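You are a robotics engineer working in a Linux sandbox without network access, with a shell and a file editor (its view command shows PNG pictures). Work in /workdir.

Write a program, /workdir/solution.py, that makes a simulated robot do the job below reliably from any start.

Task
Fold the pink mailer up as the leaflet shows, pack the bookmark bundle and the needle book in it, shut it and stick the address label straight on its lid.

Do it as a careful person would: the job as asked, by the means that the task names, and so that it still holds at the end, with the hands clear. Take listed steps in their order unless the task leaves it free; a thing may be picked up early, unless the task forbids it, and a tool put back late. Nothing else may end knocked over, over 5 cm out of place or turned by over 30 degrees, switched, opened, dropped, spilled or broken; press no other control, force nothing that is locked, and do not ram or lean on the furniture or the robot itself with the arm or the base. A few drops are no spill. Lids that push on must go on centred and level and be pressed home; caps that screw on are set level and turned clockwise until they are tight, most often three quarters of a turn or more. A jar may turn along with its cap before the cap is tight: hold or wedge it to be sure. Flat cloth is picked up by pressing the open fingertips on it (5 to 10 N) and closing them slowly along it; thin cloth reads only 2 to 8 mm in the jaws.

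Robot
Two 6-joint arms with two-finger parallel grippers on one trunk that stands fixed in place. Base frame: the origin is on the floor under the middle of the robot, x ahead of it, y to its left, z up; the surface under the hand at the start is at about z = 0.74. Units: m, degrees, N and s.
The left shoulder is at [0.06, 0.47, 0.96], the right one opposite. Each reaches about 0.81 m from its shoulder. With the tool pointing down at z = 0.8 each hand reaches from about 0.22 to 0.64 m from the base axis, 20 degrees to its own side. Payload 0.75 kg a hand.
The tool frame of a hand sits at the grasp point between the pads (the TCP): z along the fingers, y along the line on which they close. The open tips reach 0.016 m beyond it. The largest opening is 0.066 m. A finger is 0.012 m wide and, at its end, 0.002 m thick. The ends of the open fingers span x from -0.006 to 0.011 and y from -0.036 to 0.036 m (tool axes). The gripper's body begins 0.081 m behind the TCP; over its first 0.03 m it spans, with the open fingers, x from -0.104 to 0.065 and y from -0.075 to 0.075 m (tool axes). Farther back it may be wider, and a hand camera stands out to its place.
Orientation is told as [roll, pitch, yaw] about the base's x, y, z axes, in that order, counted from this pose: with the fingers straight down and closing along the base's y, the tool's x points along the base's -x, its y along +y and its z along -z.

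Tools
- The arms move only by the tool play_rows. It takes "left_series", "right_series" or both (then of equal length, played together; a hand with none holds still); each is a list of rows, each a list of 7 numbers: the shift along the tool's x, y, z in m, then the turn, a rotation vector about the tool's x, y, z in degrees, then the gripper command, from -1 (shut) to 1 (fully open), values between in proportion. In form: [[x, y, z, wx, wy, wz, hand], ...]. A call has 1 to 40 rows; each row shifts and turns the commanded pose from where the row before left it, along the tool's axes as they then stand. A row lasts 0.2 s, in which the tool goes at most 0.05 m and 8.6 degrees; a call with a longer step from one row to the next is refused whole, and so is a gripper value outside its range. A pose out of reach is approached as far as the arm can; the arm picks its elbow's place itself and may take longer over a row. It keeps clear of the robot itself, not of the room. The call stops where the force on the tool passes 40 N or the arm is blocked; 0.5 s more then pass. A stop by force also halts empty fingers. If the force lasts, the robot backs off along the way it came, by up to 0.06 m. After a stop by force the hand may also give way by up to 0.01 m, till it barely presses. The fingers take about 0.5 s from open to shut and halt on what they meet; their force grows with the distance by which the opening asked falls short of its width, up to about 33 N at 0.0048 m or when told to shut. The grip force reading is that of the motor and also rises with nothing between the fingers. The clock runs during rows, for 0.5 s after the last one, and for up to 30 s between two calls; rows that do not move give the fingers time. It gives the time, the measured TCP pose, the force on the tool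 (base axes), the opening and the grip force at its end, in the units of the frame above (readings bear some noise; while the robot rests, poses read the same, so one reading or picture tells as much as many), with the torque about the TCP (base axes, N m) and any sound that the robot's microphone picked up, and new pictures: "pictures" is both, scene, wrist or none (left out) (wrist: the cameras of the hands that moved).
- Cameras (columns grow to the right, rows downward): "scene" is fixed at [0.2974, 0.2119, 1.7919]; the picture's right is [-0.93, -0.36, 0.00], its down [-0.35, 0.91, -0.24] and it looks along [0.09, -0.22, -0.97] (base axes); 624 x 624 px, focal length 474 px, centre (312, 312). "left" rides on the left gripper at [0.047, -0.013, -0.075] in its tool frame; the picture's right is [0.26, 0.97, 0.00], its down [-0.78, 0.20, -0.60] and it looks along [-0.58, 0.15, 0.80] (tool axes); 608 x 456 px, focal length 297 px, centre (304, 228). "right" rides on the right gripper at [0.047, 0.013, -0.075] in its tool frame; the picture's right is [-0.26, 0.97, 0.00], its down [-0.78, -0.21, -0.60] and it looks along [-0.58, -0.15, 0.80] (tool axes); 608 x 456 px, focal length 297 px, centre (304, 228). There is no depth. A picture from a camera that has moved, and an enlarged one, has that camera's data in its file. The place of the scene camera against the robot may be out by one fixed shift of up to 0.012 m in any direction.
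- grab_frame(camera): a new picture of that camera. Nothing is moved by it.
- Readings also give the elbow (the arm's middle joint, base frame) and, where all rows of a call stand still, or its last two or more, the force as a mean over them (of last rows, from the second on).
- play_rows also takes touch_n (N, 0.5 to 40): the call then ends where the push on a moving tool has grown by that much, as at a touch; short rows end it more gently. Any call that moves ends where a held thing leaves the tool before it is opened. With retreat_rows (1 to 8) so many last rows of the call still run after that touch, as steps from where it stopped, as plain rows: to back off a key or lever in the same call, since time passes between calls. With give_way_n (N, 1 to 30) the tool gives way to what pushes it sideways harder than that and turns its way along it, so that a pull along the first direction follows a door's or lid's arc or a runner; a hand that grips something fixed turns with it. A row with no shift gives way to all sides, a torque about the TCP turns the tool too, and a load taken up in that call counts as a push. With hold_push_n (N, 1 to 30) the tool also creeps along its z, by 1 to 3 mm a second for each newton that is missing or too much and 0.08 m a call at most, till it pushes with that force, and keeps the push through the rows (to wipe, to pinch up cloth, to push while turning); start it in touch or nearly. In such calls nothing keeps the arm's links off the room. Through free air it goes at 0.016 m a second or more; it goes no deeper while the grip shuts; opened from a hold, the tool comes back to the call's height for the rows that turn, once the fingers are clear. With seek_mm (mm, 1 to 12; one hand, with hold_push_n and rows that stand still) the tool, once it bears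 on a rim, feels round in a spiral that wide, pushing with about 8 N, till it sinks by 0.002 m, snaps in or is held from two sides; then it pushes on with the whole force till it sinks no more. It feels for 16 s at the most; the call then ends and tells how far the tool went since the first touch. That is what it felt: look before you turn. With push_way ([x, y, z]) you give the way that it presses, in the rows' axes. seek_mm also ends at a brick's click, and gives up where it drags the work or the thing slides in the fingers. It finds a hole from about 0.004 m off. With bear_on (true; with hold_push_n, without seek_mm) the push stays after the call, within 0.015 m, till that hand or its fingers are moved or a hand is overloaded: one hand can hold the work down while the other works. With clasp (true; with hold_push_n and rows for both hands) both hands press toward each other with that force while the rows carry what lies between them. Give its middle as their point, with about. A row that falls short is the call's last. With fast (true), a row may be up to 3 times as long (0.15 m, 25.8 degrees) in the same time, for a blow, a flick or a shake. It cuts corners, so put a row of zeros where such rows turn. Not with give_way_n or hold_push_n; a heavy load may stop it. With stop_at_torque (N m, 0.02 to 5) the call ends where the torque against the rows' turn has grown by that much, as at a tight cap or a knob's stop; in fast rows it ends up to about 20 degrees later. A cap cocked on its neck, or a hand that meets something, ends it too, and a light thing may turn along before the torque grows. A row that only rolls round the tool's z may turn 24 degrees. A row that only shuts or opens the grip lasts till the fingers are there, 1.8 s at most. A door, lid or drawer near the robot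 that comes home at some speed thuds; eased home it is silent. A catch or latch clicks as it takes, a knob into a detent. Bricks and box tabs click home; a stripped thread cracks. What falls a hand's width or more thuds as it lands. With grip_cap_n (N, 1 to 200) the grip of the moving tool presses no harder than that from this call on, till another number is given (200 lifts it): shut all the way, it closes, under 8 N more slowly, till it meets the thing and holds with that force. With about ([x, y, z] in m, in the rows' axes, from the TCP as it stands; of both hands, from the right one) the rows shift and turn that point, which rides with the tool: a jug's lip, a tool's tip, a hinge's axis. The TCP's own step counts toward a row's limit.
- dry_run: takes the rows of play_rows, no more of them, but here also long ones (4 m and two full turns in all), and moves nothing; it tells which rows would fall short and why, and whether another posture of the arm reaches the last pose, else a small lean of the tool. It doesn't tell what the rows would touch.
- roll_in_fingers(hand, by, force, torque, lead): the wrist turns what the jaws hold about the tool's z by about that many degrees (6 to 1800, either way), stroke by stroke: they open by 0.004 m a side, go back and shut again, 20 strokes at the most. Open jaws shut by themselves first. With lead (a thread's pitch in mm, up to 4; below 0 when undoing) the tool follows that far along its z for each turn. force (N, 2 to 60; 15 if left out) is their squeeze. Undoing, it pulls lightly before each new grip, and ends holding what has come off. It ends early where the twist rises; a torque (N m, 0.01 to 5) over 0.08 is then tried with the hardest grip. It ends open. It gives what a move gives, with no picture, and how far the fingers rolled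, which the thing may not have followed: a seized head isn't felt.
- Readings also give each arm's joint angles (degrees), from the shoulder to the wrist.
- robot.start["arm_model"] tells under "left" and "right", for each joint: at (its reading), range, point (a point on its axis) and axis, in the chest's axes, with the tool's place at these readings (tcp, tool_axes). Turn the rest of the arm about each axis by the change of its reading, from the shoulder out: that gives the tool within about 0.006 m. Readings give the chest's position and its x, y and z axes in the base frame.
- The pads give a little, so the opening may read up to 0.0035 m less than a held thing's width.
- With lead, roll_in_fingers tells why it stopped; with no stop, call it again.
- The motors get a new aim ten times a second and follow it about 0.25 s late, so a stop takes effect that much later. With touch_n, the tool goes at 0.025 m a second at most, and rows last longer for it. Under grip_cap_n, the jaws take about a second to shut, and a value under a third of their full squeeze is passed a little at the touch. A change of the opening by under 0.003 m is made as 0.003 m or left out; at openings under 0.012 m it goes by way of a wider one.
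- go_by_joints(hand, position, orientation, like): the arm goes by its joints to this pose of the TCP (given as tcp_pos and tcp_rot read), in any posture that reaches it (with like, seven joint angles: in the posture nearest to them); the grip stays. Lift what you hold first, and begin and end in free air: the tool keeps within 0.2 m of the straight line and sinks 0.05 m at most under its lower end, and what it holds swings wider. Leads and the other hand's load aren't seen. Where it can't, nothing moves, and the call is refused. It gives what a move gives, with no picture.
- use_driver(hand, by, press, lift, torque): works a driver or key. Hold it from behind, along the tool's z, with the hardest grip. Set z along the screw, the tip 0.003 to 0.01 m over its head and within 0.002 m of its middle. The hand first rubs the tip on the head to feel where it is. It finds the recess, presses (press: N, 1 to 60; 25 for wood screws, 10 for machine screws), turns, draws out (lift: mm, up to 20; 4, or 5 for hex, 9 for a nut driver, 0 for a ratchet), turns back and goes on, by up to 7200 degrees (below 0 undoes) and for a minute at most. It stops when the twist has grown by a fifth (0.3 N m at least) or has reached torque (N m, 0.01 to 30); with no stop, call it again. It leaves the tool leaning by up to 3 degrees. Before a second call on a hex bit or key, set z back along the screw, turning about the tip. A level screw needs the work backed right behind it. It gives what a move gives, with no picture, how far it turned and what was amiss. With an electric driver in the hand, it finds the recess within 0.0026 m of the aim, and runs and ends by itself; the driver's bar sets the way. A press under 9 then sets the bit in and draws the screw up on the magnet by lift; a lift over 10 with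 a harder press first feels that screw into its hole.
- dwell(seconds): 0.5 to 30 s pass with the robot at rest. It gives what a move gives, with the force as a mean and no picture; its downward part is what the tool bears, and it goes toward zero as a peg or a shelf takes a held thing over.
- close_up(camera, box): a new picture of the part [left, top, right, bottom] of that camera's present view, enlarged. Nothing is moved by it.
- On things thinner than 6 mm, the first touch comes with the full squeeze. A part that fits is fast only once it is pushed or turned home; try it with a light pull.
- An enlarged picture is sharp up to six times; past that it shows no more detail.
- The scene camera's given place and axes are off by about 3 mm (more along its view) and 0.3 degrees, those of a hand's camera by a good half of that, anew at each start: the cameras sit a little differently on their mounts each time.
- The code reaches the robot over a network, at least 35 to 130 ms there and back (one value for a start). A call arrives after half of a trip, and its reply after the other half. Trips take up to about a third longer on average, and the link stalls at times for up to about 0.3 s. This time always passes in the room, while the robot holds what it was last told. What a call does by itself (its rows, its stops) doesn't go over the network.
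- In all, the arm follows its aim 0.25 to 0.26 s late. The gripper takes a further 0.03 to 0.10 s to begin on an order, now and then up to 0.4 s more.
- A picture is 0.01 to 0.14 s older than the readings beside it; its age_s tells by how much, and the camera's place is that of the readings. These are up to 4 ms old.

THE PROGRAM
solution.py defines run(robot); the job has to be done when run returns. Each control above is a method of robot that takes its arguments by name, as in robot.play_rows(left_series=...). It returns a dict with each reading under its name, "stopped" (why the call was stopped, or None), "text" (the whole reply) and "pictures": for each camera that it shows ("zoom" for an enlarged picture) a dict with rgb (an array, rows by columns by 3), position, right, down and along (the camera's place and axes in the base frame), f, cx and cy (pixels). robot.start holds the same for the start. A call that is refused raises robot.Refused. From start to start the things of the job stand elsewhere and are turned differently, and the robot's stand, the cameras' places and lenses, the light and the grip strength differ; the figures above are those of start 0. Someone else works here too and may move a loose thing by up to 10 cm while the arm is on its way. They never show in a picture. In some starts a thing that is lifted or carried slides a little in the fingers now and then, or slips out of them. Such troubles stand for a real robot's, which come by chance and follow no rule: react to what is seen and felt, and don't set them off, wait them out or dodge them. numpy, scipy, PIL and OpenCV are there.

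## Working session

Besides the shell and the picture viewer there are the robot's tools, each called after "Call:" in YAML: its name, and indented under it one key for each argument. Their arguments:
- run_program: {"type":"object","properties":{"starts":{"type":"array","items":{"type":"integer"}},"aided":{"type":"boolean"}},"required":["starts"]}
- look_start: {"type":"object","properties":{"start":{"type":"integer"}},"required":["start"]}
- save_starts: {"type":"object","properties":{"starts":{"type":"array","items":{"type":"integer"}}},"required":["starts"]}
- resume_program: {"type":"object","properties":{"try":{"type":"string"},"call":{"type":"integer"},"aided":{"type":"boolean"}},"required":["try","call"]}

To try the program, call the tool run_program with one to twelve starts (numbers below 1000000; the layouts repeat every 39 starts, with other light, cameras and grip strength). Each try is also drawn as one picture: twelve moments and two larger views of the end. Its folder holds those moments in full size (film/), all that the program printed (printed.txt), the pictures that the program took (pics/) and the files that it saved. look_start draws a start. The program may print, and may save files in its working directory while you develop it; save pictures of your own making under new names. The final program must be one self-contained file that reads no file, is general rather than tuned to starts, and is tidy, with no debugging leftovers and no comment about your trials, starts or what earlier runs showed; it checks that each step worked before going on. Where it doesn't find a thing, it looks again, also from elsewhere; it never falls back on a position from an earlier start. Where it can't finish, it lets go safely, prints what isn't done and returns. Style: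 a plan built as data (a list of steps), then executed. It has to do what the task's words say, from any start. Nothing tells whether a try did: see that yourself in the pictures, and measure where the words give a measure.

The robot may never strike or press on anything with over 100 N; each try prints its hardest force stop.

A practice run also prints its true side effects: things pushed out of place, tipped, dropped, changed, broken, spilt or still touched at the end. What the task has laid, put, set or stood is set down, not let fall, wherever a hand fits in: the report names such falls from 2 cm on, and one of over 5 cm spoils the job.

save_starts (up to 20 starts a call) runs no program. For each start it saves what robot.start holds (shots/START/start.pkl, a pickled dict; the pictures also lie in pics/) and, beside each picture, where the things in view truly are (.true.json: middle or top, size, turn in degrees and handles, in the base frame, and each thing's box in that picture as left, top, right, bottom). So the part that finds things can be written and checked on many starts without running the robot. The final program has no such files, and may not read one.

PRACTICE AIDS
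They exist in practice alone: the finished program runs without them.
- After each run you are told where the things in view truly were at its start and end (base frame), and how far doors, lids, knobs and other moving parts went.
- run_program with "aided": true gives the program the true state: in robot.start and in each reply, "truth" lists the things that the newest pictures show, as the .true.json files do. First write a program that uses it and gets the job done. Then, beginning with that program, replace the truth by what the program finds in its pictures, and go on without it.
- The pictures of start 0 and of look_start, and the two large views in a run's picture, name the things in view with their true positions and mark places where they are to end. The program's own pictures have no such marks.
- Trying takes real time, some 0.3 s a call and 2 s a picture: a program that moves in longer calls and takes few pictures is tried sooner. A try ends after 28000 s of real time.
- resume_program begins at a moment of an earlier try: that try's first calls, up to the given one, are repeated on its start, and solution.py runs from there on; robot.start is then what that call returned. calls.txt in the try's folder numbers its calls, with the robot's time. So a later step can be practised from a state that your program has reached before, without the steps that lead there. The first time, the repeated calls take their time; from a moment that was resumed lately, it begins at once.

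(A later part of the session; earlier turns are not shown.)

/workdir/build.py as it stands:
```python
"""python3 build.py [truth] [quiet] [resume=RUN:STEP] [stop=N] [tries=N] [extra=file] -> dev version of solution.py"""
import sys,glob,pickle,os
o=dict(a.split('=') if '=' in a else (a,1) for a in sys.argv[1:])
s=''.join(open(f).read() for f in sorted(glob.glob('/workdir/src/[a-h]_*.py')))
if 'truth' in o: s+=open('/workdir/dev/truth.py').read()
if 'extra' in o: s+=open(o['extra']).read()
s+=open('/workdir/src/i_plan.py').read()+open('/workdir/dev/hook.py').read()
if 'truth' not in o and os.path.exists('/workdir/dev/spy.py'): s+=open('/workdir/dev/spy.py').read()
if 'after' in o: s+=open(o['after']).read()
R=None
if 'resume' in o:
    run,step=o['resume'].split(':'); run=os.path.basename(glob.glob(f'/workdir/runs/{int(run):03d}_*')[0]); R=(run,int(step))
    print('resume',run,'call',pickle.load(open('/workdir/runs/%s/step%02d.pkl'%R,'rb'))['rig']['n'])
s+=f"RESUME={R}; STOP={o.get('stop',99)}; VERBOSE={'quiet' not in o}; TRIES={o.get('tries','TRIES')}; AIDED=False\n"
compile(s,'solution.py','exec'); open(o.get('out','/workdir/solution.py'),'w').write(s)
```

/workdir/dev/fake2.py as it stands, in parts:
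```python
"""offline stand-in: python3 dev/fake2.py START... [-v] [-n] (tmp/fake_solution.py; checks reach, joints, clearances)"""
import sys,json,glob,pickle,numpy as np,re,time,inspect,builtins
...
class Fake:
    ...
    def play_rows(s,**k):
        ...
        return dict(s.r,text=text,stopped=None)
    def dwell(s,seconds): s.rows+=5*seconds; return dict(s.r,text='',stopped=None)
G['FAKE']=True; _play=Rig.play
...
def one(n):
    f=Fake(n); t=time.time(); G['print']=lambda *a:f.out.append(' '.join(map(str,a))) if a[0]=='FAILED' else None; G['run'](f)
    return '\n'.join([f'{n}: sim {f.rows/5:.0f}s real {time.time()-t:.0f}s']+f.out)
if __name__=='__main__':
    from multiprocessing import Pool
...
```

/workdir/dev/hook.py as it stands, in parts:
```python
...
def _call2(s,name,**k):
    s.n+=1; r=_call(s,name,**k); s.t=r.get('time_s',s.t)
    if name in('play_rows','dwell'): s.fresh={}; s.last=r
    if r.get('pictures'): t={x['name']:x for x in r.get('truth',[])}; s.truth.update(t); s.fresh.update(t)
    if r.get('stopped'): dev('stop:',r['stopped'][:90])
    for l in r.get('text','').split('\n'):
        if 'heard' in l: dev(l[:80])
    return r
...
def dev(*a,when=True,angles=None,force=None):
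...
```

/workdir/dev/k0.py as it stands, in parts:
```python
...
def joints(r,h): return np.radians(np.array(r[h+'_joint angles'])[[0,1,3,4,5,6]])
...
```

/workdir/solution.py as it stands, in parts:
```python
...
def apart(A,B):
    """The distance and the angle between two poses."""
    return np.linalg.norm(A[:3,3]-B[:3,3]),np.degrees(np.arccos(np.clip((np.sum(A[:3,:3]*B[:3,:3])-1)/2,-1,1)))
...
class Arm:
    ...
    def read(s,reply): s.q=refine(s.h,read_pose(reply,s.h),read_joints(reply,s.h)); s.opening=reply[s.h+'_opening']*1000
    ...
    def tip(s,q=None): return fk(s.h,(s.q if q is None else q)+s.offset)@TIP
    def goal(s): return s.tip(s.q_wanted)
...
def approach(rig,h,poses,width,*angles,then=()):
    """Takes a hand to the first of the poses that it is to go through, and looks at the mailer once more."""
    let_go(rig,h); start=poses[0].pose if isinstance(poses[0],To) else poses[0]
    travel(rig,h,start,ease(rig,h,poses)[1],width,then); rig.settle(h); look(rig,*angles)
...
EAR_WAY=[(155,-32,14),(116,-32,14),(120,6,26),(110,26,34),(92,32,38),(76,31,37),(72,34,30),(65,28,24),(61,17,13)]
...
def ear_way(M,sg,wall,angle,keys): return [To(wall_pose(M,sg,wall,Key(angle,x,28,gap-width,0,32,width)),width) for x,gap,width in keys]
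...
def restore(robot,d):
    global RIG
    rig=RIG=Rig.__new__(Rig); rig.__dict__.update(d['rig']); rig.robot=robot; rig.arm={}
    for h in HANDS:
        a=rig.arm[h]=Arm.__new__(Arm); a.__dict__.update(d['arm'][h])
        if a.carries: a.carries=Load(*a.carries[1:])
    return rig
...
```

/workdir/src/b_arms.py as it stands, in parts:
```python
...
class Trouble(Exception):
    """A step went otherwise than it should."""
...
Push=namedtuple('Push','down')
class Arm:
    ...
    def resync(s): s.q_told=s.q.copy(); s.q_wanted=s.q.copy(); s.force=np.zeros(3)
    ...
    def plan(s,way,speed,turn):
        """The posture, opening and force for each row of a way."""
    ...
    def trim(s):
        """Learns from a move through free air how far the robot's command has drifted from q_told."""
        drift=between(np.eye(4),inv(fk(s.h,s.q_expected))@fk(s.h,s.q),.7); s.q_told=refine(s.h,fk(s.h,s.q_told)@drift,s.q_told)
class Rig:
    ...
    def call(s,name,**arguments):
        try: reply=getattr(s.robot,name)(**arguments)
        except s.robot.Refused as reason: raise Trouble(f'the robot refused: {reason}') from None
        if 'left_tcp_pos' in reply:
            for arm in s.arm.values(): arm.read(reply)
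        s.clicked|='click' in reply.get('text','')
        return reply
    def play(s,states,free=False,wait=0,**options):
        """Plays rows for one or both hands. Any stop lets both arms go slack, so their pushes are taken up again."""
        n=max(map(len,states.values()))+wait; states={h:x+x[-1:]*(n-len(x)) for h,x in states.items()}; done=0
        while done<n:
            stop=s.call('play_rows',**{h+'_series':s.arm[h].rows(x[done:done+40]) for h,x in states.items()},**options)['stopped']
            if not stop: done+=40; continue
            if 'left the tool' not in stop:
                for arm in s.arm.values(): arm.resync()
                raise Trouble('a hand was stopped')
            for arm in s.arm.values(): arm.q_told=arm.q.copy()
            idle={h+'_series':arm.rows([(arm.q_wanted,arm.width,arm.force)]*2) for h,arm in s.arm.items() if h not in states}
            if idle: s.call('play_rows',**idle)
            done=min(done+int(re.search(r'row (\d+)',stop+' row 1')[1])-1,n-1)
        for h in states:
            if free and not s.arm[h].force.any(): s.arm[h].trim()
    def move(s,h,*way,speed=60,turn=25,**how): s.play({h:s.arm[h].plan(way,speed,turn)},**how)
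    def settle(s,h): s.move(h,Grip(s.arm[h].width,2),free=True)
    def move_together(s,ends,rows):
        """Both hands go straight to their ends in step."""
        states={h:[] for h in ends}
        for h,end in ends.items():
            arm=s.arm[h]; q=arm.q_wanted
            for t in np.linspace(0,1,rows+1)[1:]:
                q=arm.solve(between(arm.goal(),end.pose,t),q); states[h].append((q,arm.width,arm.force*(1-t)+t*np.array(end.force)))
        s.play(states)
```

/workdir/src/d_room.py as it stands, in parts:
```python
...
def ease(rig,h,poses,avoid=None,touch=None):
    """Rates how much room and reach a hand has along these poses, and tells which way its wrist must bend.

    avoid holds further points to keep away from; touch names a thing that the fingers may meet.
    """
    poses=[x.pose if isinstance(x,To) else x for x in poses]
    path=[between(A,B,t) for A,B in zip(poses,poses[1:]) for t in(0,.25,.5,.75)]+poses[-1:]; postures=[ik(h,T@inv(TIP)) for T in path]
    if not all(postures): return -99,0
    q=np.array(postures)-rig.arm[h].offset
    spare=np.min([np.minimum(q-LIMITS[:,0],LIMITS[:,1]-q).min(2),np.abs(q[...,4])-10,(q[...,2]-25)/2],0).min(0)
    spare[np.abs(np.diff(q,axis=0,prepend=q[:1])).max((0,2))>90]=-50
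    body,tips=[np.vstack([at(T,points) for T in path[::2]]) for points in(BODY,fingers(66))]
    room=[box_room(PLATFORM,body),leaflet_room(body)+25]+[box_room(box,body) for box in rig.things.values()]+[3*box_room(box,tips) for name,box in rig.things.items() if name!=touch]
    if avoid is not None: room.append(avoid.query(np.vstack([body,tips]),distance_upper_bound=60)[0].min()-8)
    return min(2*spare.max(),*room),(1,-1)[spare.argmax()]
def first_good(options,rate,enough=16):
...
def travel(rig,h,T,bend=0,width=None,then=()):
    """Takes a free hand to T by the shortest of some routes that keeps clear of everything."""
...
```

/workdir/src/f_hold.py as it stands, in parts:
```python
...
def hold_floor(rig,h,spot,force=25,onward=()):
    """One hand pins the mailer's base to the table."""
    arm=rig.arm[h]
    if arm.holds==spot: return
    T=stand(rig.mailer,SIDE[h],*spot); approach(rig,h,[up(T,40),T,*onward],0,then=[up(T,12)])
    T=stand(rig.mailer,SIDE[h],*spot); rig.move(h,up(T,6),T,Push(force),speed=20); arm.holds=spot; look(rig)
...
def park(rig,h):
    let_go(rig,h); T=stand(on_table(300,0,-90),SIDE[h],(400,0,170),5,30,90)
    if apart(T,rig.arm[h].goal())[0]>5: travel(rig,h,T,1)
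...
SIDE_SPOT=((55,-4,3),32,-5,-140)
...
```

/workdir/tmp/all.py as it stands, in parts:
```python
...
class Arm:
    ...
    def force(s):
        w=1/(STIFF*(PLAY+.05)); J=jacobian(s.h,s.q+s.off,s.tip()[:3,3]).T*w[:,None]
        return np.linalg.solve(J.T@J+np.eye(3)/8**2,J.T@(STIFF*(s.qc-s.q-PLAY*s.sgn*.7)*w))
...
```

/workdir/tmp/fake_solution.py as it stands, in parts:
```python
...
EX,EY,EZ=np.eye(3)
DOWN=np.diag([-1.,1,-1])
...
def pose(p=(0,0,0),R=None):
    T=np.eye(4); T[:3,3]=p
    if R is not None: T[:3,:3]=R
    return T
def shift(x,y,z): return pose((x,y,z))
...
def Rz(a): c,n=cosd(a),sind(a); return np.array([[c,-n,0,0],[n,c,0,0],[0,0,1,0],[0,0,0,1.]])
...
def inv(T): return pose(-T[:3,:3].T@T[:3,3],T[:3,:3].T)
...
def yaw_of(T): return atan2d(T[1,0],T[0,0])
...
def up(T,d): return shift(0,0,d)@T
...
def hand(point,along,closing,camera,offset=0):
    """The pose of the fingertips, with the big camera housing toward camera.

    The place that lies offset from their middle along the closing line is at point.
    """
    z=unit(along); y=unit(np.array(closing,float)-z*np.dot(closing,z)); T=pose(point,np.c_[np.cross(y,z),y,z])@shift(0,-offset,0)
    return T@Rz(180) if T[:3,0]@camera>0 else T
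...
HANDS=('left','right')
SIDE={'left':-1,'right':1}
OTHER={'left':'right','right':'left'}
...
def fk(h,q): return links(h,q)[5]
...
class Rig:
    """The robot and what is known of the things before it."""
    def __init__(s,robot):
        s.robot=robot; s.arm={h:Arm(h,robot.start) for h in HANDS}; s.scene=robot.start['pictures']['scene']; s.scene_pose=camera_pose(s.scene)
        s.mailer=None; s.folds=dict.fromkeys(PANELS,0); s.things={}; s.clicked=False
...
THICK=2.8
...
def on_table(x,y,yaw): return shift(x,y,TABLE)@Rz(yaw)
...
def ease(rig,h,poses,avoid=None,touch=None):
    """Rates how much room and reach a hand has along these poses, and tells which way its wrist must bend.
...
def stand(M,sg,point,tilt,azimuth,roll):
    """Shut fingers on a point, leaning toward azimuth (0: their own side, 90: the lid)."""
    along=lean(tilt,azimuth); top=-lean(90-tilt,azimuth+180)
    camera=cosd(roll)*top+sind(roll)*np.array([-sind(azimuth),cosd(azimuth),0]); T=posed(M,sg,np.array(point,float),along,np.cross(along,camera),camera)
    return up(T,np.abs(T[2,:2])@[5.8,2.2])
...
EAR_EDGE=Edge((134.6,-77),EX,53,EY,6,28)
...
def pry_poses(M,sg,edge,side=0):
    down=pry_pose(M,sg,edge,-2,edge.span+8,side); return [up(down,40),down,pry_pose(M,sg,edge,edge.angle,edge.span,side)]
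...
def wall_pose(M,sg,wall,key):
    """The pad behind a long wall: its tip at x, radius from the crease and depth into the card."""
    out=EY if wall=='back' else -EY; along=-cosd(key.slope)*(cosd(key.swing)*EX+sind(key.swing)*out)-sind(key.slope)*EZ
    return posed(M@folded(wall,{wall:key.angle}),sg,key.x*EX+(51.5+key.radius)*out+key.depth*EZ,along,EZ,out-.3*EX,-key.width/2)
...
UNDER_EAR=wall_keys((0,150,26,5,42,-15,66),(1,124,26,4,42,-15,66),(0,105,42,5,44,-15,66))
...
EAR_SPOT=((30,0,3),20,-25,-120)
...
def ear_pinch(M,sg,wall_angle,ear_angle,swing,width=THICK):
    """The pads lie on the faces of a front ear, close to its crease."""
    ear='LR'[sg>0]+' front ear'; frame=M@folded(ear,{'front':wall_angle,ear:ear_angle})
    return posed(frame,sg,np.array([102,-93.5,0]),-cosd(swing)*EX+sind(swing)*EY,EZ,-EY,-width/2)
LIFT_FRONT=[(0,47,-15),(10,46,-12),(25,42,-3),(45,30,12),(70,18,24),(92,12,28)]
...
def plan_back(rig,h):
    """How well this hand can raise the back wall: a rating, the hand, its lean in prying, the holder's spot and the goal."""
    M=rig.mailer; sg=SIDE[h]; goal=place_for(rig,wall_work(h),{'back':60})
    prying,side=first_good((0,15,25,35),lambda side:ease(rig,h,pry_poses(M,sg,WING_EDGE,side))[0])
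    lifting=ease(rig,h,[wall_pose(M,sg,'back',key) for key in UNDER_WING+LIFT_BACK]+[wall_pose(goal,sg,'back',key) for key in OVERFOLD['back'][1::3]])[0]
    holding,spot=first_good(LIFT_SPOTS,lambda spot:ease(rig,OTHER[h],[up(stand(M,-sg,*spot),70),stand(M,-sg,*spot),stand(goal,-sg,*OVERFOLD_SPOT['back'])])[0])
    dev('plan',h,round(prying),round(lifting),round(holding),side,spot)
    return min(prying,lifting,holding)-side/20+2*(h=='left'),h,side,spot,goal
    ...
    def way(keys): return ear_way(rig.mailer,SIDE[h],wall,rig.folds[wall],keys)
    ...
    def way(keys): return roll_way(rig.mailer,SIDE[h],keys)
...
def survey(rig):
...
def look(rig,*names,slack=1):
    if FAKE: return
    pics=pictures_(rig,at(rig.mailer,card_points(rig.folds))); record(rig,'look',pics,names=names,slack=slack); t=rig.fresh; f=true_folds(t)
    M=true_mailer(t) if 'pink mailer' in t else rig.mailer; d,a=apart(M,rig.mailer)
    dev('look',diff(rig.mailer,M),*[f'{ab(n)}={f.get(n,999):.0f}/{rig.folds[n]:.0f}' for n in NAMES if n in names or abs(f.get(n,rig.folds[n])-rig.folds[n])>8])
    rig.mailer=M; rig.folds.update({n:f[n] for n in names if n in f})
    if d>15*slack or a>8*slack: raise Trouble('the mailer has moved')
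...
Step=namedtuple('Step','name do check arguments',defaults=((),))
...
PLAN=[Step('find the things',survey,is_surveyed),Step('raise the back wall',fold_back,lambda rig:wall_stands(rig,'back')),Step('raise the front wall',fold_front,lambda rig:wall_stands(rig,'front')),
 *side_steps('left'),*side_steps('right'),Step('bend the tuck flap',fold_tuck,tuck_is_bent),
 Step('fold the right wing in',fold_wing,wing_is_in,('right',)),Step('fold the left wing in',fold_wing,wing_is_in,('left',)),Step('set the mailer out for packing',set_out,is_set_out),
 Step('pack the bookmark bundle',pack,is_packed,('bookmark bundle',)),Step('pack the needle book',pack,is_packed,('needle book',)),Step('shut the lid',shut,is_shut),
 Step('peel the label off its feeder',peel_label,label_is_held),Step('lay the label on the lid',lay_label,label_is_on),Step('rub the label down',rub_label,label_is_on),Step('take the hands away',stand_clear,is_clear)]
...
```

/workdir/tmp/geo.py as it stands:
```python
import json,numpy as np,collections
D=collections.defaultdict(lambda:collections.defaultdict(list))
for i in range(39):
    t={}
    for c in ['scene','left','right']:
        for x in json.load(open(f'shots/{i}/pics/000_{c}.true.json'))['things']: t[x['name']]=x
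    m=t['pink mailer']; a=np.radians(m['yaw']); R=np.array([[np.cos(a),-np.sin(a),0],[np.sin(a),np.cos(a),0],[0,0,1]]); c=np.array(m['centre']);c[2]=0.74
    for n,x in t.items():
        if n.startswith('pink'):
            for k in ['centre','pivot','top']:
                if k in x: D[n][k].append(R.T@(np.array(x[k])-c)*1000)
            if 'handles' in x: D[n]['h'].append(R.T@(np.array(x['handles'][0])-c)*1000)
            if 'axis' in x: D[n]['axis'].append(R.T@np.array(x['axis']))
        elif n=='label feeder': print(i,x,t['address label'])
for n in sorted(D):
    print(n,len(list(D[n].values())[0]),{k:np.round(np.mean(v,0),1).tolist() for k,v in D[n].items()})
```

```bash
cd /workdir; sed -n '305,318p' runs/073_start24/calls.txt | cut -c1-200; cat > tmp/rec.py <<'E'
import pickle,glob,cv2,numpy as np,sys
def load(f):
    d=pickle.load(open(f,'rb'))
    for c in d['pictures'].values(): c['rgb']=cv2.imdecode(c['rgb'],1)
    return d
def sheet(files,out,h=300,cols=2):
    rows=[]
    for f in files:
        d=load(f); ims=[]
        for n,c in d['pictures'].items():
            im=c['rgb'][...,::-1]; k=h/max(im.shape[0],im.shape[1]*.75); im=cv2.resize(im,None,fx=k,fy=k,interpolation=cv2.INTER_AREA); t=np.zeros((h,h*4//3,3),'u1'); t[:im.shape[0],:im.shape[1]]=im[:h,:h*4//3]; ims.append(t)
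        while len(ims)<3: ims.append(ims[0]*0)
        r=np.hstack(ims); cv2.putText(r,f.split('rec_')[1][:-4],(4,16),0,.55,(0,255,255),2); rows.append(r)
    while len(rows)%cols: rows.append(rows[0]*0)
    cv2.imwrite(out,np.vstack([np.hstack(rows[i:i+cols]) for i in range(0,len(rows),cols)]))
if __name__=='__main__':
    run=sys.argv[1]; fs=sum([sorted(glob.glob(f'/workdir/runs/{run}/rec_{int(n):04d}_*')) for n in sys.argv[4:]],[]); sheet(fs,'/workdir/tmp/sheet.png',int(sys.argv[2]),int(sys.argv[3]))
E
python3 tmp/rec.py 073_start24 300 1 302 311 322; python3 - <<'E'
import sys; sys.path.insert(0,'/workdir/tmp'); from rec import *
d=load(glob.glob('/workdir/runs/073_start24/rec_0311*')[0]); print({h:a['q'].round() for h,a in d['arm'].items()}, d['pictures']['scene']['rgb'].shape,d['pictures']['scene']['f'])
E
cat tmp/fk_all.txt | grep -v 'push_wall/overfold/fold_front' | cut -c1-150 | head -60
```

```text
305 489.9 s grab_frame
306 496.7 s play_rows
307 500.6 s play_rows
308 501.6 s play_rows
309 501.6 s close_up
310 501.7 s grab_frame
311 501.7 s grab_frame
312 505.5 s play_rows
313 507.0 s play_rows
314 508.6 s play_rows
315 515.2 s dwell
316 515.2 s grab_frame
317 518.5 s play_rows
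318 526.2 s play_rows
{'left': array([ -50.,   24.,  124.,   59.,   23., -107.]), 'right': array([  12.,   70.,   41., -113.,  -38.,   95.])} (624, 624, 3) 1475.3
0: sim 860s real 35s
   roll the right side in: roll_side 2 l.rail/r.rail:2
   roll the right side in: roll_side 4 l.rail/r.rail:3
   roll the right side in: roll_side 3 l.rail/r.rail:9
1: sim 856s real 35s
   roll the right side in: roll_side 2 l.rail/r.rail:2
   roll the right side in: roll_side 4 l.rail/r.rail:3
   roll the right side in: roll_side 3 l.rail/r.rail:9
2: sim 860s real 34s
  raise the front wall: tight way right -4
   roll the right side in: roll_side 2 l.rail/r.rail:2
   roll the right side in: roll_side 4 l.rail/r.rail:3
   roll the right side in: roll_side 3 l.rail/r.rail:9
3: sim 858s real 34s
   fold the left back ear: travel/approach/fold_ear 34 l.cam/tray:2
   fold the left back ear: approach/fold_ear 2 l.cam/tray:2
   fold the left back ear: fold_ear 15 l.cam/tray:2
   roll the right side in: roll_side 2 l.rail/r.rail:2
   roll the right side in: roll_side 4 l.rail/r.rail:3
   roll the right side in: roll_side 3 l.rail/r.rail:9
4: sim 868s real 31s
   raise the back wall: raise_back/fold_back 5 r.rail/feeder:-5
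   raise the back wall: raise_back/fold_back 2 r.rail/feeder:-5
   raise the back wall: push_wall/raise_back/fold_back 1 r.rail/feeder:-5
   raise the back wall: push_wall/raise_back/fold_back 3 r.rail/feeder:1
   roll the right side in: roll_side 2 l.rail/r.rail:2
   roll the right side in: roll_side 4 l.rail/r.rail:3
   roll the right side in: roll_side 3 l.rail/r.rail:9
5: sim 36s real 2s
  raise the back wall: TROUBLE the left hand cannot reach [507.  28. 757.]
  raise the back wall: NOT DONE raise the back wall
FAILED 1 raise the back wall
6: sim 876s real 32s
   roll the right side in: roll_side 2 l.rail/r.rail:2
   roll the right side in: roll_side 4 l.rail/r.rail:3
   roll the right side in: roll_side 3 l.rail/r.rail:9
7: sim 860s real 33s
   raise the back wall: raise_back/fold_back 5 r.hand/leaflet:-15
   raise the back wall: raise_back/fold_back 2 r.hand/leaflet:-15
   raise the back wall: push_wall/raise_back/fold_back 1 r.hand/leaflet:-18
   raise the back wall: push_wall/raise_back/fold_back 3 r.hand/leaflet:-17
   raise the back wall: push_wall/raise_back/fold_back 7 r.hand/leaflet:-14
   raise the back wall: push_wall/raise_back/fold_back 7 r.hand/leaflet:-1
   roll the right side in: roll_side 2 l.rail/r.rail:2
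   roll the right side in: roll_side 4 l.rail/r.rail:3
   roll the right side in: roll_side 3 l.rail/r.rail:9
8: sim 862s real 32s
   raise the back wall: raise_back/fold_back 5 r.fing-/feeder:-15 r.rail/feeder:-34
   raise the back wall: raise_back/fold_back 2 r.fing-/feeder:-15 r.rail/feeder:-34
   raise the back wall: push_wall/raise_back/fold_back 1 r.fing-/feeder:-15 r.rail/feeder:-35
   raise the back wall: push_wall/raise_back/fold_back 3 r.fing-/feeder:-9 r.rail/feeder:-35
   raise the back wall: push_wall/raise_back/fold_back 7 r.rail/feeder:-24
   roll the right side in: roll_side 2 l.rail/r.rail:2
   roll the right side in: roll_side 4 l.rail/r.rail:3
   roll the right side in: roll_side 3 l.rail/r.rail:9
9: sim 871s real 33s
   roll the right side in: roll_side 2 l.rail/r.rail:2
   roll the right side in: roll_side 4 l.rail/r.rail:3
   roll the right side in: roll_side 3 l.rail/r.rail:9
10: sim 858s real 32s
```

View /workdir/tmp/sheet.png

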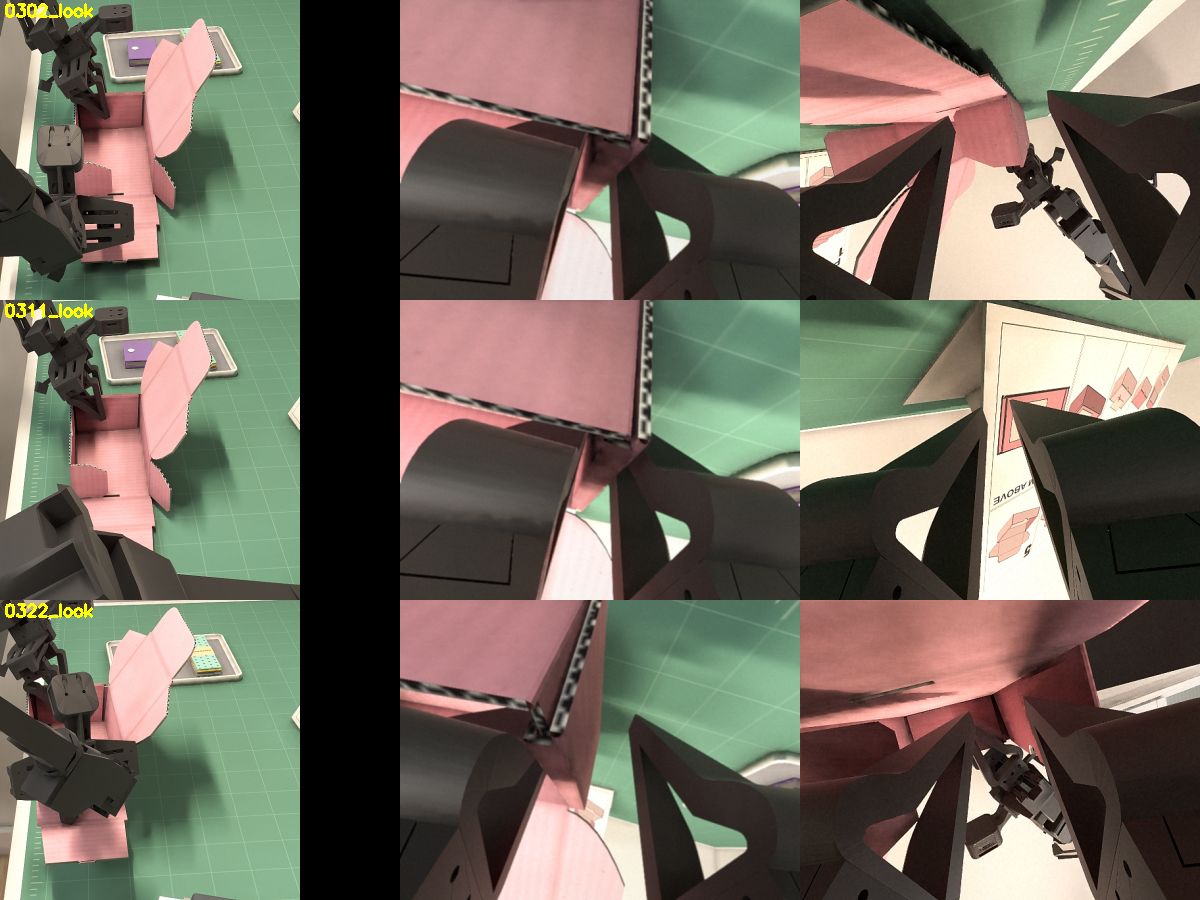

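```bash
cd /workdir; cat > tmp/rp.py <<'E'
import sys,glob,pickle,numpy as np; sys.path.insert(0,'/workdir/tmp'); from rec import load
np.set_printoptions(suppress=True,linewidth=150,precision=1)
G={}; exec(open('/workdir/solution.py').read(),G); globals().update({k:v for k,v in G.items() if k[0]!='_'})
def rig_at(run,n):
    d=load(glob.glob(f'/workdir/runs/{run}/rec_{n:04d}*')[0]); rig=restore(None,d); return rig,d
E
python3 - <<'E'
import sys; sys.path.insert(0,'/workdir/tmp'); from rp import *
rig,d=rig_at('073_start24',305); G['dev']=lambda *a,**k:None
def play(states,**k):
    for h,x in states.items():
        for q,w,f in x: print(q.round(),rig.arm[h].tip(q)[:3,3].round(),round(apart(rig.arm[h].tip(q),rig.arm[h].goal())[1]))
    raise SystemExit
rig.play=play; print(rig.arm['right'].q, rig.arm['right'].offset)
approach(rig,'right',ear_way(rig.mailer,1,'back',rig.folds['back'],EAR_WAY),14)
E
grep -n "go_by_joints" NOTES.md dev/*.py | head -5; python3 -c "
import pickle;s=pickle.load(open('/workdir/shots/24/start.pkl','rb'));print([j['range'] for j in s['arm_model']['right']['joints']])"
```

```text
[ 45.1  38.7 116.4 -60.6 -39.4  24.8] [-0.2 -0.5  0.6  1.9 -2.5 -1. ]
[ 45.  39. 116. -61. -40.  24.] [324. -37. 770.] 0
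[ 43.  36. 115. -61. -40.  24.] [348. -37. 794.] 4
[ 41.  34. 115. -61. -40.  24.] [371. -39. 819.] 7
[ 39.  32. 114. -61. -40.  24.] [394. -44. 845.] 11
[ 37.  29. 113. -61. -40.  24.] [415. -50. 871.] 15
[ 35.  27. 112. -61. -40.  24.] [436. -58. 898.] 19
[ 33.  25. 111. -61. -40.  24.] [454. -67. 925.] 22
[ 31.  23. 110. -61. -40.  24.] [472. -78. 953.] 26
[ 29.  20. 109. -61. -40.  24.] [488. -90. 981.] 30
[ 27.  18. 109. -61. -40.  24.] [ 502. -104. 1009.] 33
[ 26.  16. 108. -61. -40.  24.] [ 515. -118. 1037.] 37
[ 24.  14. 107. -61. -40.  24.] [ 525. -134. 1066.] 40
[ 22.  11. 106. -61. -40.  24.] [ 534. -151. 1095.] 44
[ 20.   9. 105. -61. -40.  24.] [ 541. -168. 1124.] 48
[ 18.   7. 104. -61. -40.  24.] [ 546. -187. 1153.] 51
[ 16.   4. 104. -61. -40.  24.] [ 548. -205. 1182.] 55
[ 14.   2. 103. -61. -40.  24.] [ 549. -224. 1210.] 59
[ 12.  -0. 102. -61. -40.  24.] [ 547. -243. 1239.] 62
[ 10.  -3. 101. -61. -40.  24.] [ 542. -262. 1268.] 66
[  8.  -5. 100. -61. -40.  24.] [ 536. -281. 1296.] 70
[  8.  -5. 100. -53. -36.  16.] [ 549. -300. 1305.] 75
[  8.  -5. 100. -44. -32.   8.] [ 560. -319. 1309.] 79
[  8.  -5. 100. -36. -28.  -1.] [ 571. -340. 1309.] 83
[  8.  -5. 100. -27. -24. -10.] [ 581. -359. 1304.] 86
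[  8.  -5. 100. -17. -19. -20.] [ 590. -378. 1293.] 87
[  8.  -5. 100.  -9. -13. -27.] [ 596. -390. 1273.] 86
[  8.  -5. 100.  -6.  -7. -30.] [ 600. -395. 1250.] 83
[  8.  -5. 100.  -6.  -0. -31.] [ 600. -397. 1226.] 80
[  8.  -5. 100.  -5.   6. -31.] [ 598. -398. 1202.] 76
[  8.  -5. 100.  -2.  13. -35.] [ 592. -398. 1178.] 73
[  8.  -5. 100.   6.  18. -43.] [ 585. -391. 1159.] 69
[  8.  -5. 100.  15.  23. -52.] [ 576. -378. 1146.] 64
[  8.  -5. 100.  25.  27. -61.] [ 567. -361. 1138.] 58
[  8.  -5. 100.  34.  31. -70.] [ 557. -343. 1134.] 52
[  8.  -5. 100.  42.  35. -79.] [ 547. -322. 1136.] 47
[  8.  -5. 100.  51.  39. -87.] [ 536. -303. 1142.] 42
[  8.  -5. 100.  59.  43. -96.] [ 526. -284. 1152.] 38
[   8.   -5.  100.   66.   47. -103.] [ 516. -268. 1166.] 36
[   8.   -5.  100.   73.   50. -110.] [ 507. -255. 1182.] 36
[   8.   -5.  100.   81.   53. -117.] [ 498. -244. 1201.] 39
[  10.   -1.   99.   81.   53. -117.] [ 510. -228. 1175.] 35
[  11.    4.   97.   81.   53. -117.] [ 519. -212. 1147.] 32
[  13.    8.   96.   81.   53. -117.] [ 527. -197. 1119.] 29
[  14.   12.   95.   81.   53. -117.] [ 532. -181. 1091.] 26
[  16.   16.   94.   81.   53. -117.] [ 536. -165. 1062.] 22
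[  17.   20.   93.   81.   53. -117.] [ 537. -150. 1032.] 19
[  19.   24.   92.   81.   53. -117.] [ 536. -136. 1002.] 16
[  20.   28.   90.   81.   53. -117.] [ 533. -122.  973.] 14
[  22.   31.   89.   81.   53. -117.] [ 528. -109.  943.] 11
[  23.   35.   88.   81.   53. -117.] [522. -96. 913.] 8
[  24.   39.   87.   81.   53. -117.] [514. -85. 883.] 6
[  26.   42.   86.   81.   53. -117.] [504. -74. 853.] 4
[  27.   46.   85.   81.   53. -117.] [493. -65. 823.] 4
[  28.   49.   84.   81.   53. -117.] [480. -57. 794.] 6
[  30.   53.   83.   81.   53. -117.] [466. -50. 765.] 8
dev/e1.py:19:        r=robot.go_by_joints(hand=h,position=[0.33,0.33*s,1.0],orientation=[0,0,0]); cmd[h]=pose([0.33,0.33*s,1.0],rpy(0,0,0)); log('gbj',r); print(r['text'][:600])Traceback (most recent call last):
  File "<string>", line 2, in <module>
    import pickle;s=pickle.load(open('/workdir/shots/24/start.pkl','rb'));print([j['range'] for j in s['arm_model']['right']['joints']])
                                                                                                     ~~~~~~~~~~~~~~~~~~~~~~~^^^^^^^^^^
KeyError: 'joints'
```

```bash
cd /workdir; pkill -f fake2.py; cat > tmp/r1.py <<'E'
import sys; sys.path.insert(0,'/workdir/dev'); sys.argv+=['-f']
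from fake2 import *
G['dev']=lambda *a,**k:None
def setup(n):
    f=Fake(n); rig=Rig(f); G['AIDED']=True; survey(rig); return rig
def ear_rate(rig,h):
    sg=SIDE[h]; M=rig.mailer
    a=max(ease(rig,h,pry_poses(M,sg,EAR_EDGE,s))[0] for s in(0,15,25))
    b=ease(rig,h,[wall_pose(M,sg,'front',k) for k in UNDER_EAR]+[ear_pinch(M,sg,*LIFT_FRONT[0])])[0]
    c=ease(rig,OTHER[h],[stand(M,-sg,*EAR_SPOT)])[0]
    return round(a),round(b),round(c)
def job(n):
    rig=setup(n); M=rig.mailer
    return n,M[:2,3].round().astype(int).tolist(),round(yaw_of(M)),[round(plan_back(rig,h)[0]) for h in HANDS],[ear_rate(rig,h) for h in HANDS]
if __name__=='__main__':
    from multiprocessing import Pool
    with Pool(2) as p:
        for o in p.imap(job,range(39)): print(*o)
E
python3 build.py truth tries=1 out=tmp/fake_solution.py; OMP_NUM_THREADS=1 python3 tmp/r1.py
```

```text
0 [357, -19] -114 [-99, 4] [(44, 18, 14), (1, -40, 29)]
1 [324, 1] -99 [3, 15] [(21, -11, -1), (-6, -40, 21)]
2 [287, -28] -96 [12, 11] [(-18, -40, -27), (-36, -40, -18)]
3 [345, -40] -106 [-97, 10] [(36, 29, 10), (1, -40, 38)]
4 [344, -38] -114 [-97, -5] [(40, 13, 1), (-12, -40, 26)]
5 [324, -48] -97 [-2, -18] [(19, -18, 2), (-2, -40, 18)]
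6 [338, 9] -82 [8, 8] [(10, -40, 34), (34, -4, 14)]
7 [341, -89] -82 [-97, 4] [(-7, -40, 21), (37, -1, 17)]
8 [382, -66] -112 [-97, -39] [(37, 22, 22), (28, -40, 24)]
9 [325, -47] -73 [14, -4] [(-20, -40, 31), (30, -13, -8)]
10 [313, 62] -68 [18, -99] [(-38, -40, 31), (25, 21, -22)]
11 [300, -16] -98 [16, 15] [(-4, -31, -19), (-28, -40, -3)]
12 [293, -63] -110 [-13, 2] [(2, -2, -35), (-40, -40, 7)]
13 [332, -12] -103 [1, -76] [(33, 4, 1), (-6, -40, 35)]
14 [363, -47] -75 [-1, -33] [(13, -40, 35), (21, -45, 30)]
15 [355, 21] -85 [8, 1] [(34, -26, 41), (37, 0, 28)]
16 [374, -1] -63 [-28, -101] [(14, -40, 33), (48, 35, 29)]
17 [367, 27] -118 [-99, -80] [(56, 5, 22), (6, -40, 38)]
18 [384, -12] -114 [-97, -18] [(41, 49, 37), (28, -40, 30)]
19 [271, 55] -99 [18, 14] [(-31, -40, -38), (-40, -40, -29)]
20 [366, 15] -72 [17, -42] [(19, -40, 25), (39, -32, 29)]
21 [258, -22] -116 [13, -17] [(-25, -10, -40), (-40, -40, -17)]
22 [256, 65] -74 [13, 4] [(-40, -40, -30), (-38, -39, -40)]
23 [277, -27] -113 [9, 4] [(-10, -5, -38), (-40, -40, -3)]
24 [380, 101] -79 [8, -99] [(44, -20, 24), (23, 45, 15)]
25 [267, 12] -87 [-3, 15] [(-40, -40, -35), (-40, -40, -38)]
26 [316, -56] -108 [-97, -111] [(22, 8, -16), (-31, -40, 27)]
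27 [321, 7] -106 [3, -71] [(25, 5, -11), (-23, -40, 28)]
28 [258, -25] -109 [16, -31] [(-32, -30, -40), (-40, -40, -28)]
29 [287, 121] -108 [9, -99] [(-7, -11, -37), (-99, -40, -2)]
30 [319, 105] -94 [18, -99] [(12, -30, 2), (-20, -40, 10)]
31 [379, 10] -90 [1, -6] [(43, 7, 41), (42, -9, 37)]
32 [362, 46] -95 [-1, -13] [(53, 6, 43), (21, -20, 29)]
33 [240, 45] -88 [8, 5] [(-40, -40, -40), (-40, -40, -40)]Traceback (most recent call last):
  File "/workdir/tmp/r1.py", line 18, in <module>
    for o in p.imap(job,range(39)): print(*o)
             ~~~~~~^^^^^^^^^^^^^^^
    raise value
multiprocessing.pool.MaybeEncodingError: Error sending result: '<multiprocessing.pool.ExceptionWithTraceback object at 0x7f7f2e22a7b0>'. Reason: 'PicklingError("Can't pickle <class 'OutOfReach'>: attribute lookup OutOfReach on builtins failed")'
```

```bash
cd /workdir; grep -il "drag\|slide" dev/e*.py | head; sed -n 1,30p dev/e3.py | cut -c1-220; for d in runs/00[2-6]*; do echo $d; head -c 500 $d/printed.txt; done 2>/dev/null | cut -c1-160 | head -50
```

```text
dev/e14.py
dev/e16.py
dev/e22.py
dev/e23.py
dev/e26.py
dev/e27.py
dev/e28.py
def run(robot):
    rig=Rig(robot); M=calibrate(rig,mailer_truth(robot.start['truth']))
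    cam=robot.start['pictures']['scene']; out=[]
    rig.move(left=[pose([.35,.33,.95],R0)],right=[pose([.35,-.2,.95],R0)],speed=.15)
    p=np.array([.36,-.15,.88]); d=unit(p-cam['position']); z=unit(np.cross(d,np.cross([0,0,-1],d)))
    for g in (1,-1):
      for k,y in enumerate((d,np.cross(d,z))):
        y=np.sign(y[0])*y if k else y
        rig.move(right=[aim(p*1000,z,y),g],speed=.15,turn=35); rig.settle('right'); print(rig.err('right'))
        T=rig.arm['right'].true()
        out.append((T,snap(rig,T,'big',(0,0,-90),140),snap(rig,T,'tip',(0,0,-20),45),rig.call('grab_frame',camera='right')['pictures']['right']))
    pickle.dump(out,open('grip.pkl','wb'))
runs/003_start2
[{'name': 'pink mailer', 'centre': [0.287, -0.028, 0.741], 'size': [0.181, 0.103, 0.003], 'yaw': -96.0, 'tilt': 0, 'foot_top_z': [0.74, 0.743]}, {'name': 'bookm
runs/005_start24
0.0 [0.2843, -0.0456, 0.9495] [-0.7, 0.5, 0.3] [-0.1, 0.2, 0.5] 0.0661 [62.1, 26.6, 0.0, 73.4, 0.1, 80.9, 61.7] None 0.0
time_s: 0.8
left_tcp_pos: [0.4716, 0.35, 0.9925]
left_tcp_rot: [0.3, 0.9, -0.1]
left_contact_force: [-7.2, 2.2, -3.4]
left_mean force: [-5.49, 1.85, -2.61]
left_ft_torque: [-0.17, -0.22, 0.02]
left_opening: 0.0661
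left_gripper_force: 0.1
left_joint angles: [16.3, 15.0, 0.0, 83.0, 0.0, 83.0, 16.2]
left_elbow: [0.1901, 0.4319, 1.234]
right_tcp_pos: [0.2843, -0.0457, 0.9495]
righruns/006_start14
time_s: 1.4
left_tcp_pos: [0.3297, 0.3288, 0.9941]
left_tcp_rot: [0.6, 1.4, 0.2]
left_contact_force: [7.8, -4.7, 1.2]
left_ft_torque: [0.07, 0.3, 0.01]
left_opening: 0.066
left_gripper_force: 0.2
left_joint angles: [27.6, -7.8, 0.0, 111.6, 0.1, 77.7, 27.6]
left_elbow: [0.076, 0.4619, 1.2651]
right_tcp_pos: [0.276, -0.0848, 1.0737]
right_tcp_rot: [-0.8, 0.4, 0.2]
right_contact_force: [-1.8, -3.6, -2.6]
right_ft_torque: [0.13, -0.15, -0.04]
right_opening: 0.066
right_gripper_force: 0.1
right_joint
```

```bash
cd /workdir; cat > tmp/sub.py <<'E'
def sub(p,a,b):
    p=p if p[0]=='/' else '/workdir/'+p; s=open(p).read(); assert s.count(a)==1,(p,s.count(a),a); open(p,'w').write(s.replace(a,b))
def cut(p,a,b,new):
    """replace from the start of a up to (not including) b"""
    p='/workdir/'+p; s=open(p).read(); assert s.count(a)==1,(p,s.count(a),a); i=s.index(a); j=s.index(b,i+1) if b else len(s); open(p,'w').write(s[:i]+new+s[j:])
E
python3 - <<'E'
import sys; sys.path.insert(0,'/workdir/tmp'); from sub import *
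cut('src/b_arms.py',"        for h in states:\n            if free","    def settle",'''        for h in states:
            arm=s.arm[h]; length,angle=apart(arm.tip(),arm.goal())
            if length>45 or angle>15 or abs(arm.q[3]-arm.q_wanted[3])>100:
                dev('astray',arm.q.round(),arm.q_wanted.round()); arm.resync(); raise Trouble(f'the {h} hand is not where it was sent')
            if free and not arm.force.any(): arm.trim()
    def move(s,h,*way,speed=60,turn=25,**how):
        """Takes one hand along a way. Rows cannot tell which way the wrist is to bend, so it passes straight by its joints."""
        arm=s.arm[h]; states=arm.plan(way,speed,turn)
        while True:
            bends=np.array([q[4] for q,_,_ in states])*np.sign(arm.q_wanted[4]); beyond=np.flatnonzero(bends<-7)
            if not len(beyond): return s.play({h:states},**how)
            before=np.flatnonzero(bends[:beyond[0]]>7); states,first=states[beyond[0]:],states[:before.max(initial=-1)+1]
            if first: s.play({h:first},free=True)
            s.go_by_joints(h,states[0][0])
    def go_by_joints(s,h,q):
        arm=s.arm[h]; T=fk(h,q); sg=SIDE[h]; turn=Rotation.from_matrix(T[:3,:3]@DOWN).as_euler('xyz',degrees=True)
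        reply=s.call('go_by_joints',hand=h,position=(T[:3,3]/1000).tolist(),orientation=turn.tolist(),like=np.insert(q*[sg,1,1,sg,1,sg],2,0).tolist()); arm.resync()
        dev('by joints',(arm.q-q).round(1))
        if reply['stopped']: raise Trouble(f'the {h} arm was stopped')
        arm.q_told,arm.q_wanted=q,q
''')
sub('src/d_room.py',"    return min(2*spare.max(),*room),(1,-1)[spare.argmax()]","    way=np.argmax(np.minimum(spare,12)+4*(np.array([1,-1])*rig.arm[h].q_wanted[4]>0))\n    return min(2*spare.max(),*room),(1,-1)[way]")
sub('dev/fake2.py',"    def dwell(","    def go_by_joints(s,hand,like,**k):\n        a=G['RIG'].arm[hand]; sg=SIDE[hand]; a.q_expected=np.delete(like,2)*[sg,1,1,sg,1,sg]; s.flips+=1; return s.play_rows(**{hand+'_series':[0]*5})\n    flips=0\n    def dwell(")
sub('dev/fake2.py',"real {time.time()-t:.0f}s'","flips {f.flips}'")
sub('dev/hook.py',"if name in('play_rows','dwell')","if name in('play_rows','dwell','go_by_joints')")
E
cat > tmp/x1.py <<'E'
def test(rig):
    h='left'; a=rig.arm[h]
    for F,w,d,yaw in((6,66,(-40,0),0),(14,66,(0,40),0),(10,66,(0,0),20),(25,66,(-30,0),0),(12,0,(30,0),0)):
        M=rig.mailer; T=M@hand((0,42,THICK),-EZ,EX,EY); travel(rig,h,up(T,30),1,w,[up(T,8)]); rig.settle(h); rig.move(h,T,Push(F),speed=20)
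        S=shift(*d,0)@pose(T[:3,3])@Rz(yaw)@inv(pose(T[:3,3])); rig.move(h,S@T,speed=40,turn=15); dev('drag',F,w,d,yaw,force=h); rig.move(h,Push(0),up(S@T,30)); rig.mailer=S@M; look(rig,slack=99)
    park(rig,h); hold_floor(rig,'right',SIDE_SPOT); dev('holder',force='right')
    for b in(-1,1,-1,1):
        T=stand(on_table(300,0,-90),-1,(330,100,300),80,20,0); t=rig.t; travel(rig,h,T,b); dev('flip',b,a.q.round(),round(rig.t-t),force=h); dev('holder',force='right')
PLAN[1:]=[Step('test',test,lambda rig:True)]
E
python3 build.py truth tries=1 after=tmp/x1.py
```

```text
(no output)
```

Call:
run_program:
  starts: [17]
  aided: true

```text
start 17: the program ran to its end; ended at 89 s after 76 calls; force stops 0; side effects: none; picture: runs/074_start17/film.png
truly, at the start (base frame, m): pink mailer middle [0.367, 0.027, 0.741], turned -118.0 degrees; bookmark bundle middle [0.383, 0.322, 0.753], turned 177.0 degrees; pink mailer inside top [0.371, 0.025, 0.743], turned -118.0 degrees; needle book middle [0.392, 0.427, 0.753], turned 171.0 degrees; address label middle [0.378, -0.294, 0.815], turned -82.0 degrees; pink mailer right outer wall middle [0.311, -0.08, 0.741], turned to -0.0 degrees (shut 90.0, open 0.0); pink mailer right back ear middle [0.386, -0.107, 0.741], turned to 0.0 degrees (shut 90.0, open 0.0); pink mailer right wall top middle [0.296, -0.109, 0.741], turned to -0.0 degrees (shut 90.0, open 0.0); pink mailer right inner wall middle [0.281, -0.137, 0.741], turned to 0.0 degrees (shut 90.0, open 0.0); pink mailer right front ear middle [0.246, -0.033, 0.741], turned to -0.0 degrees (shut 90.0, open 0.0); pink mailer back wall middle [0.439, -0.011, 0.741], turned to -0.0 degrees (shut 90.0, open 0.0); pink mailer right lid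 wing middle [0.462, -0.137, 0.741], turned to 0.0 degrees (shut 90.0, open 0.0); pink mailer front wall middle [0.296, 0.065, 0.741], turned to 0.0 degrees (shut 90.0, open 0.0); pink mailer left front ear middle [0.348, 0.161, 0.741], turned to -0.0 degrees (shut 90.0, open 0.0); white order tray middle [0.388, 0.377, 0.746], turned 175.0 degrees; pink mailer left inner wall middle [0.453, 0.191, 0.741], turned to -0.0 degrees (shut 90.0, open 0.0)
truly, at the end (base frame, m): pink mailer middle [0.344, 0.049, 0.741], turned -120.0 degrees; bookmark bundle middle [0.382, 0.325, 0.753], turned 177.0 degrees; pink mailer inside top [0.348, 0.047, 0.743], turned -120.0 degrees; needle book middle [0.392, 0.429, 0.753], turned 171.0 degrees; address label middle [0.378, -0.294, 0.815], turned -82.0 degrees; pink mailer right outer wall middle [0.285, -0.056, 0.742], turned to 0.0 degrees (shut 90.0, open 0.0); pink mailer right front ear middle [0.221, -0.007, 0.742], turned to 0.1 degrees (shut 90.0, open 0.0); pink mailer right wall top middle [0.268, -0.084, 0.742], turned to 0.0 degrees (shut 90.0, open 0.0); pink mailer right back ear middle [0.359, -0.086, 0.742], turned to 0.1 degrees (shut 90.0, open 0.0); pink mailer front wall middle [0.274, 0.089, 0.742], turned to 0.1 degrees (shut 90.0, open 0.0); pink mailer back wall middle [0.415, 0.009, 0.742], turned to 0.0 degrees (shut 90.0, open 0.0); pink mailer right inner wall middle [0.252, -0.112, 0.742], turned to 0.0 degrees (shut 90.0, open 0.0); pink mailer right lid wing middle [0.434, -0.119, 0.742], turned to 0.1 degrees (shut 90.0, open 0.0); pink mailer lid middle [0.484, -0.031, 0.742], turned to -0.0 degrees (shut 90.0, open 0.0); pink mailer left outer wall middle [0.404, 0.153, 0.742], turned to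 0.0 degrees (shut 90.0, open 0.0); pink mailer left front ear middle [0.33, 0.184, 0.742], turned to 0.0 degrees (shut 90.0, open 0.0)
truly, parts that move: pink mailer right outer wall turns from 90 (shut) to 0 (open) degrees: -0 at the start, -0 to 0.1 on the way, 0 at the end; pink mailer right back ear turns from 90 (shut) to 0 (open) degrees: 0 at the start, 0 to 0.1 on the way, 0.1 at the end; pink mailer right wall top turns from 90 (shut) to 0 (open) degrees: -0 at the start, -0 to -0 on the way, 0 at the end; pink mailer right inner wall turns from 90 (shut) to 0 (open) degrees: 0 at the start, 0 to 0 on the way, 0 at the end; pink mailer right front ear turns from 90 (shut) to 0 (open) degrees: -0 at the start, -0 to 0.1 on the way, 0.1 at the end; pink mailer back wall turns from 90 (shut) to 0 (open) degrees: -0 at the start, -0 to 0.1 on the way, 0 at the end; pink mailer right lid wing turns from 90 (shut) to 0 (open) degrees: 0 at the start, 0 to 0.1 on the way, 0.1 at the end; pink mailer front wall turns from 90 (shut) to 0 (open) degrees: 0 at the start, 0 to 0.1 on the way, 0.1 at the end
calls 76 sim 89 real 61
```

```bash
cd /workdir; cat runs/074_start17/log.txt
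```

```text
0 0 == 0 find the things
17 20 left [-0.8 -0.  -0.   2.2 -0.   5.1 -1.5 -1.3 -1.5  0.1  0.   0.1]
17 20 right [ 0.1  0.4 -0.7  0.   0.8 -0.5 -0.9  0.7  2.3  0.  -0.1 -0. ]
22 26 == 1 test
26 35 drag 6 66 (-40, 0) 0 lag[ 9 -6 -1] F[ 7 18  0]
30 37 look (-6.7,15.0,-0.4)
34 43 drag 14 66 (0, 40) 0 lag[-9  2 -2] F[10 15  4]
38 45 look (14.7,2.2,-1.0)
42 51 drag 10 66 (0, 0) 20 lag[-2  0 -1] F[ 0  1 13]
46 53 look (-11.7,5.0,-19.0)
50 59 drag 25 66 (-30, 0) 0 lag[ 14 -11  -1] F[ 5 17  8]
54 61 look (-11.5,10.9,-1.0)
58 67 drag 12 0 (30, 0) 0 lag[-13   8  -1] F[ -5 -18  13]
62 69 look (9.7,-7.2,-1.0)
68 80 look (0.0,0.0,-0.0)
72 81 look (0.0,0.0,-0.0)
72 81 holder lag[  0  -3 -26] F[3 1 3]
73 86 flip -1 [  9.  19. 100. -69. 109. 120.] 5 lag[-1  2  5] F[ 7 -7  0]
73 86 holder lag[  0  -3 -26] F[1 0 3]
74 87 flip 1 [  9.  19.  99. -69. 110. 119.] 1 lag[0 0 1] F[ 1  0 -6]
74 87 holder lag[  0  -3 -26] F[1 1 3]
75 88 flip -1 [  9.  19.  99. -69. 110. 119.] 1 lag[-1  0  0] F[-1  1 -6]
75 88 holder lag[  0  -3 -26] F[2 1 3]
76 89 flip 1 [  9.  19.  99. -69. 109. 119.] 1 lag[ 0 -1  0] F[-6  7 -2]
76 89 holder lag[  0  -3 -26] F[2 0 2]
76 89 == end
```

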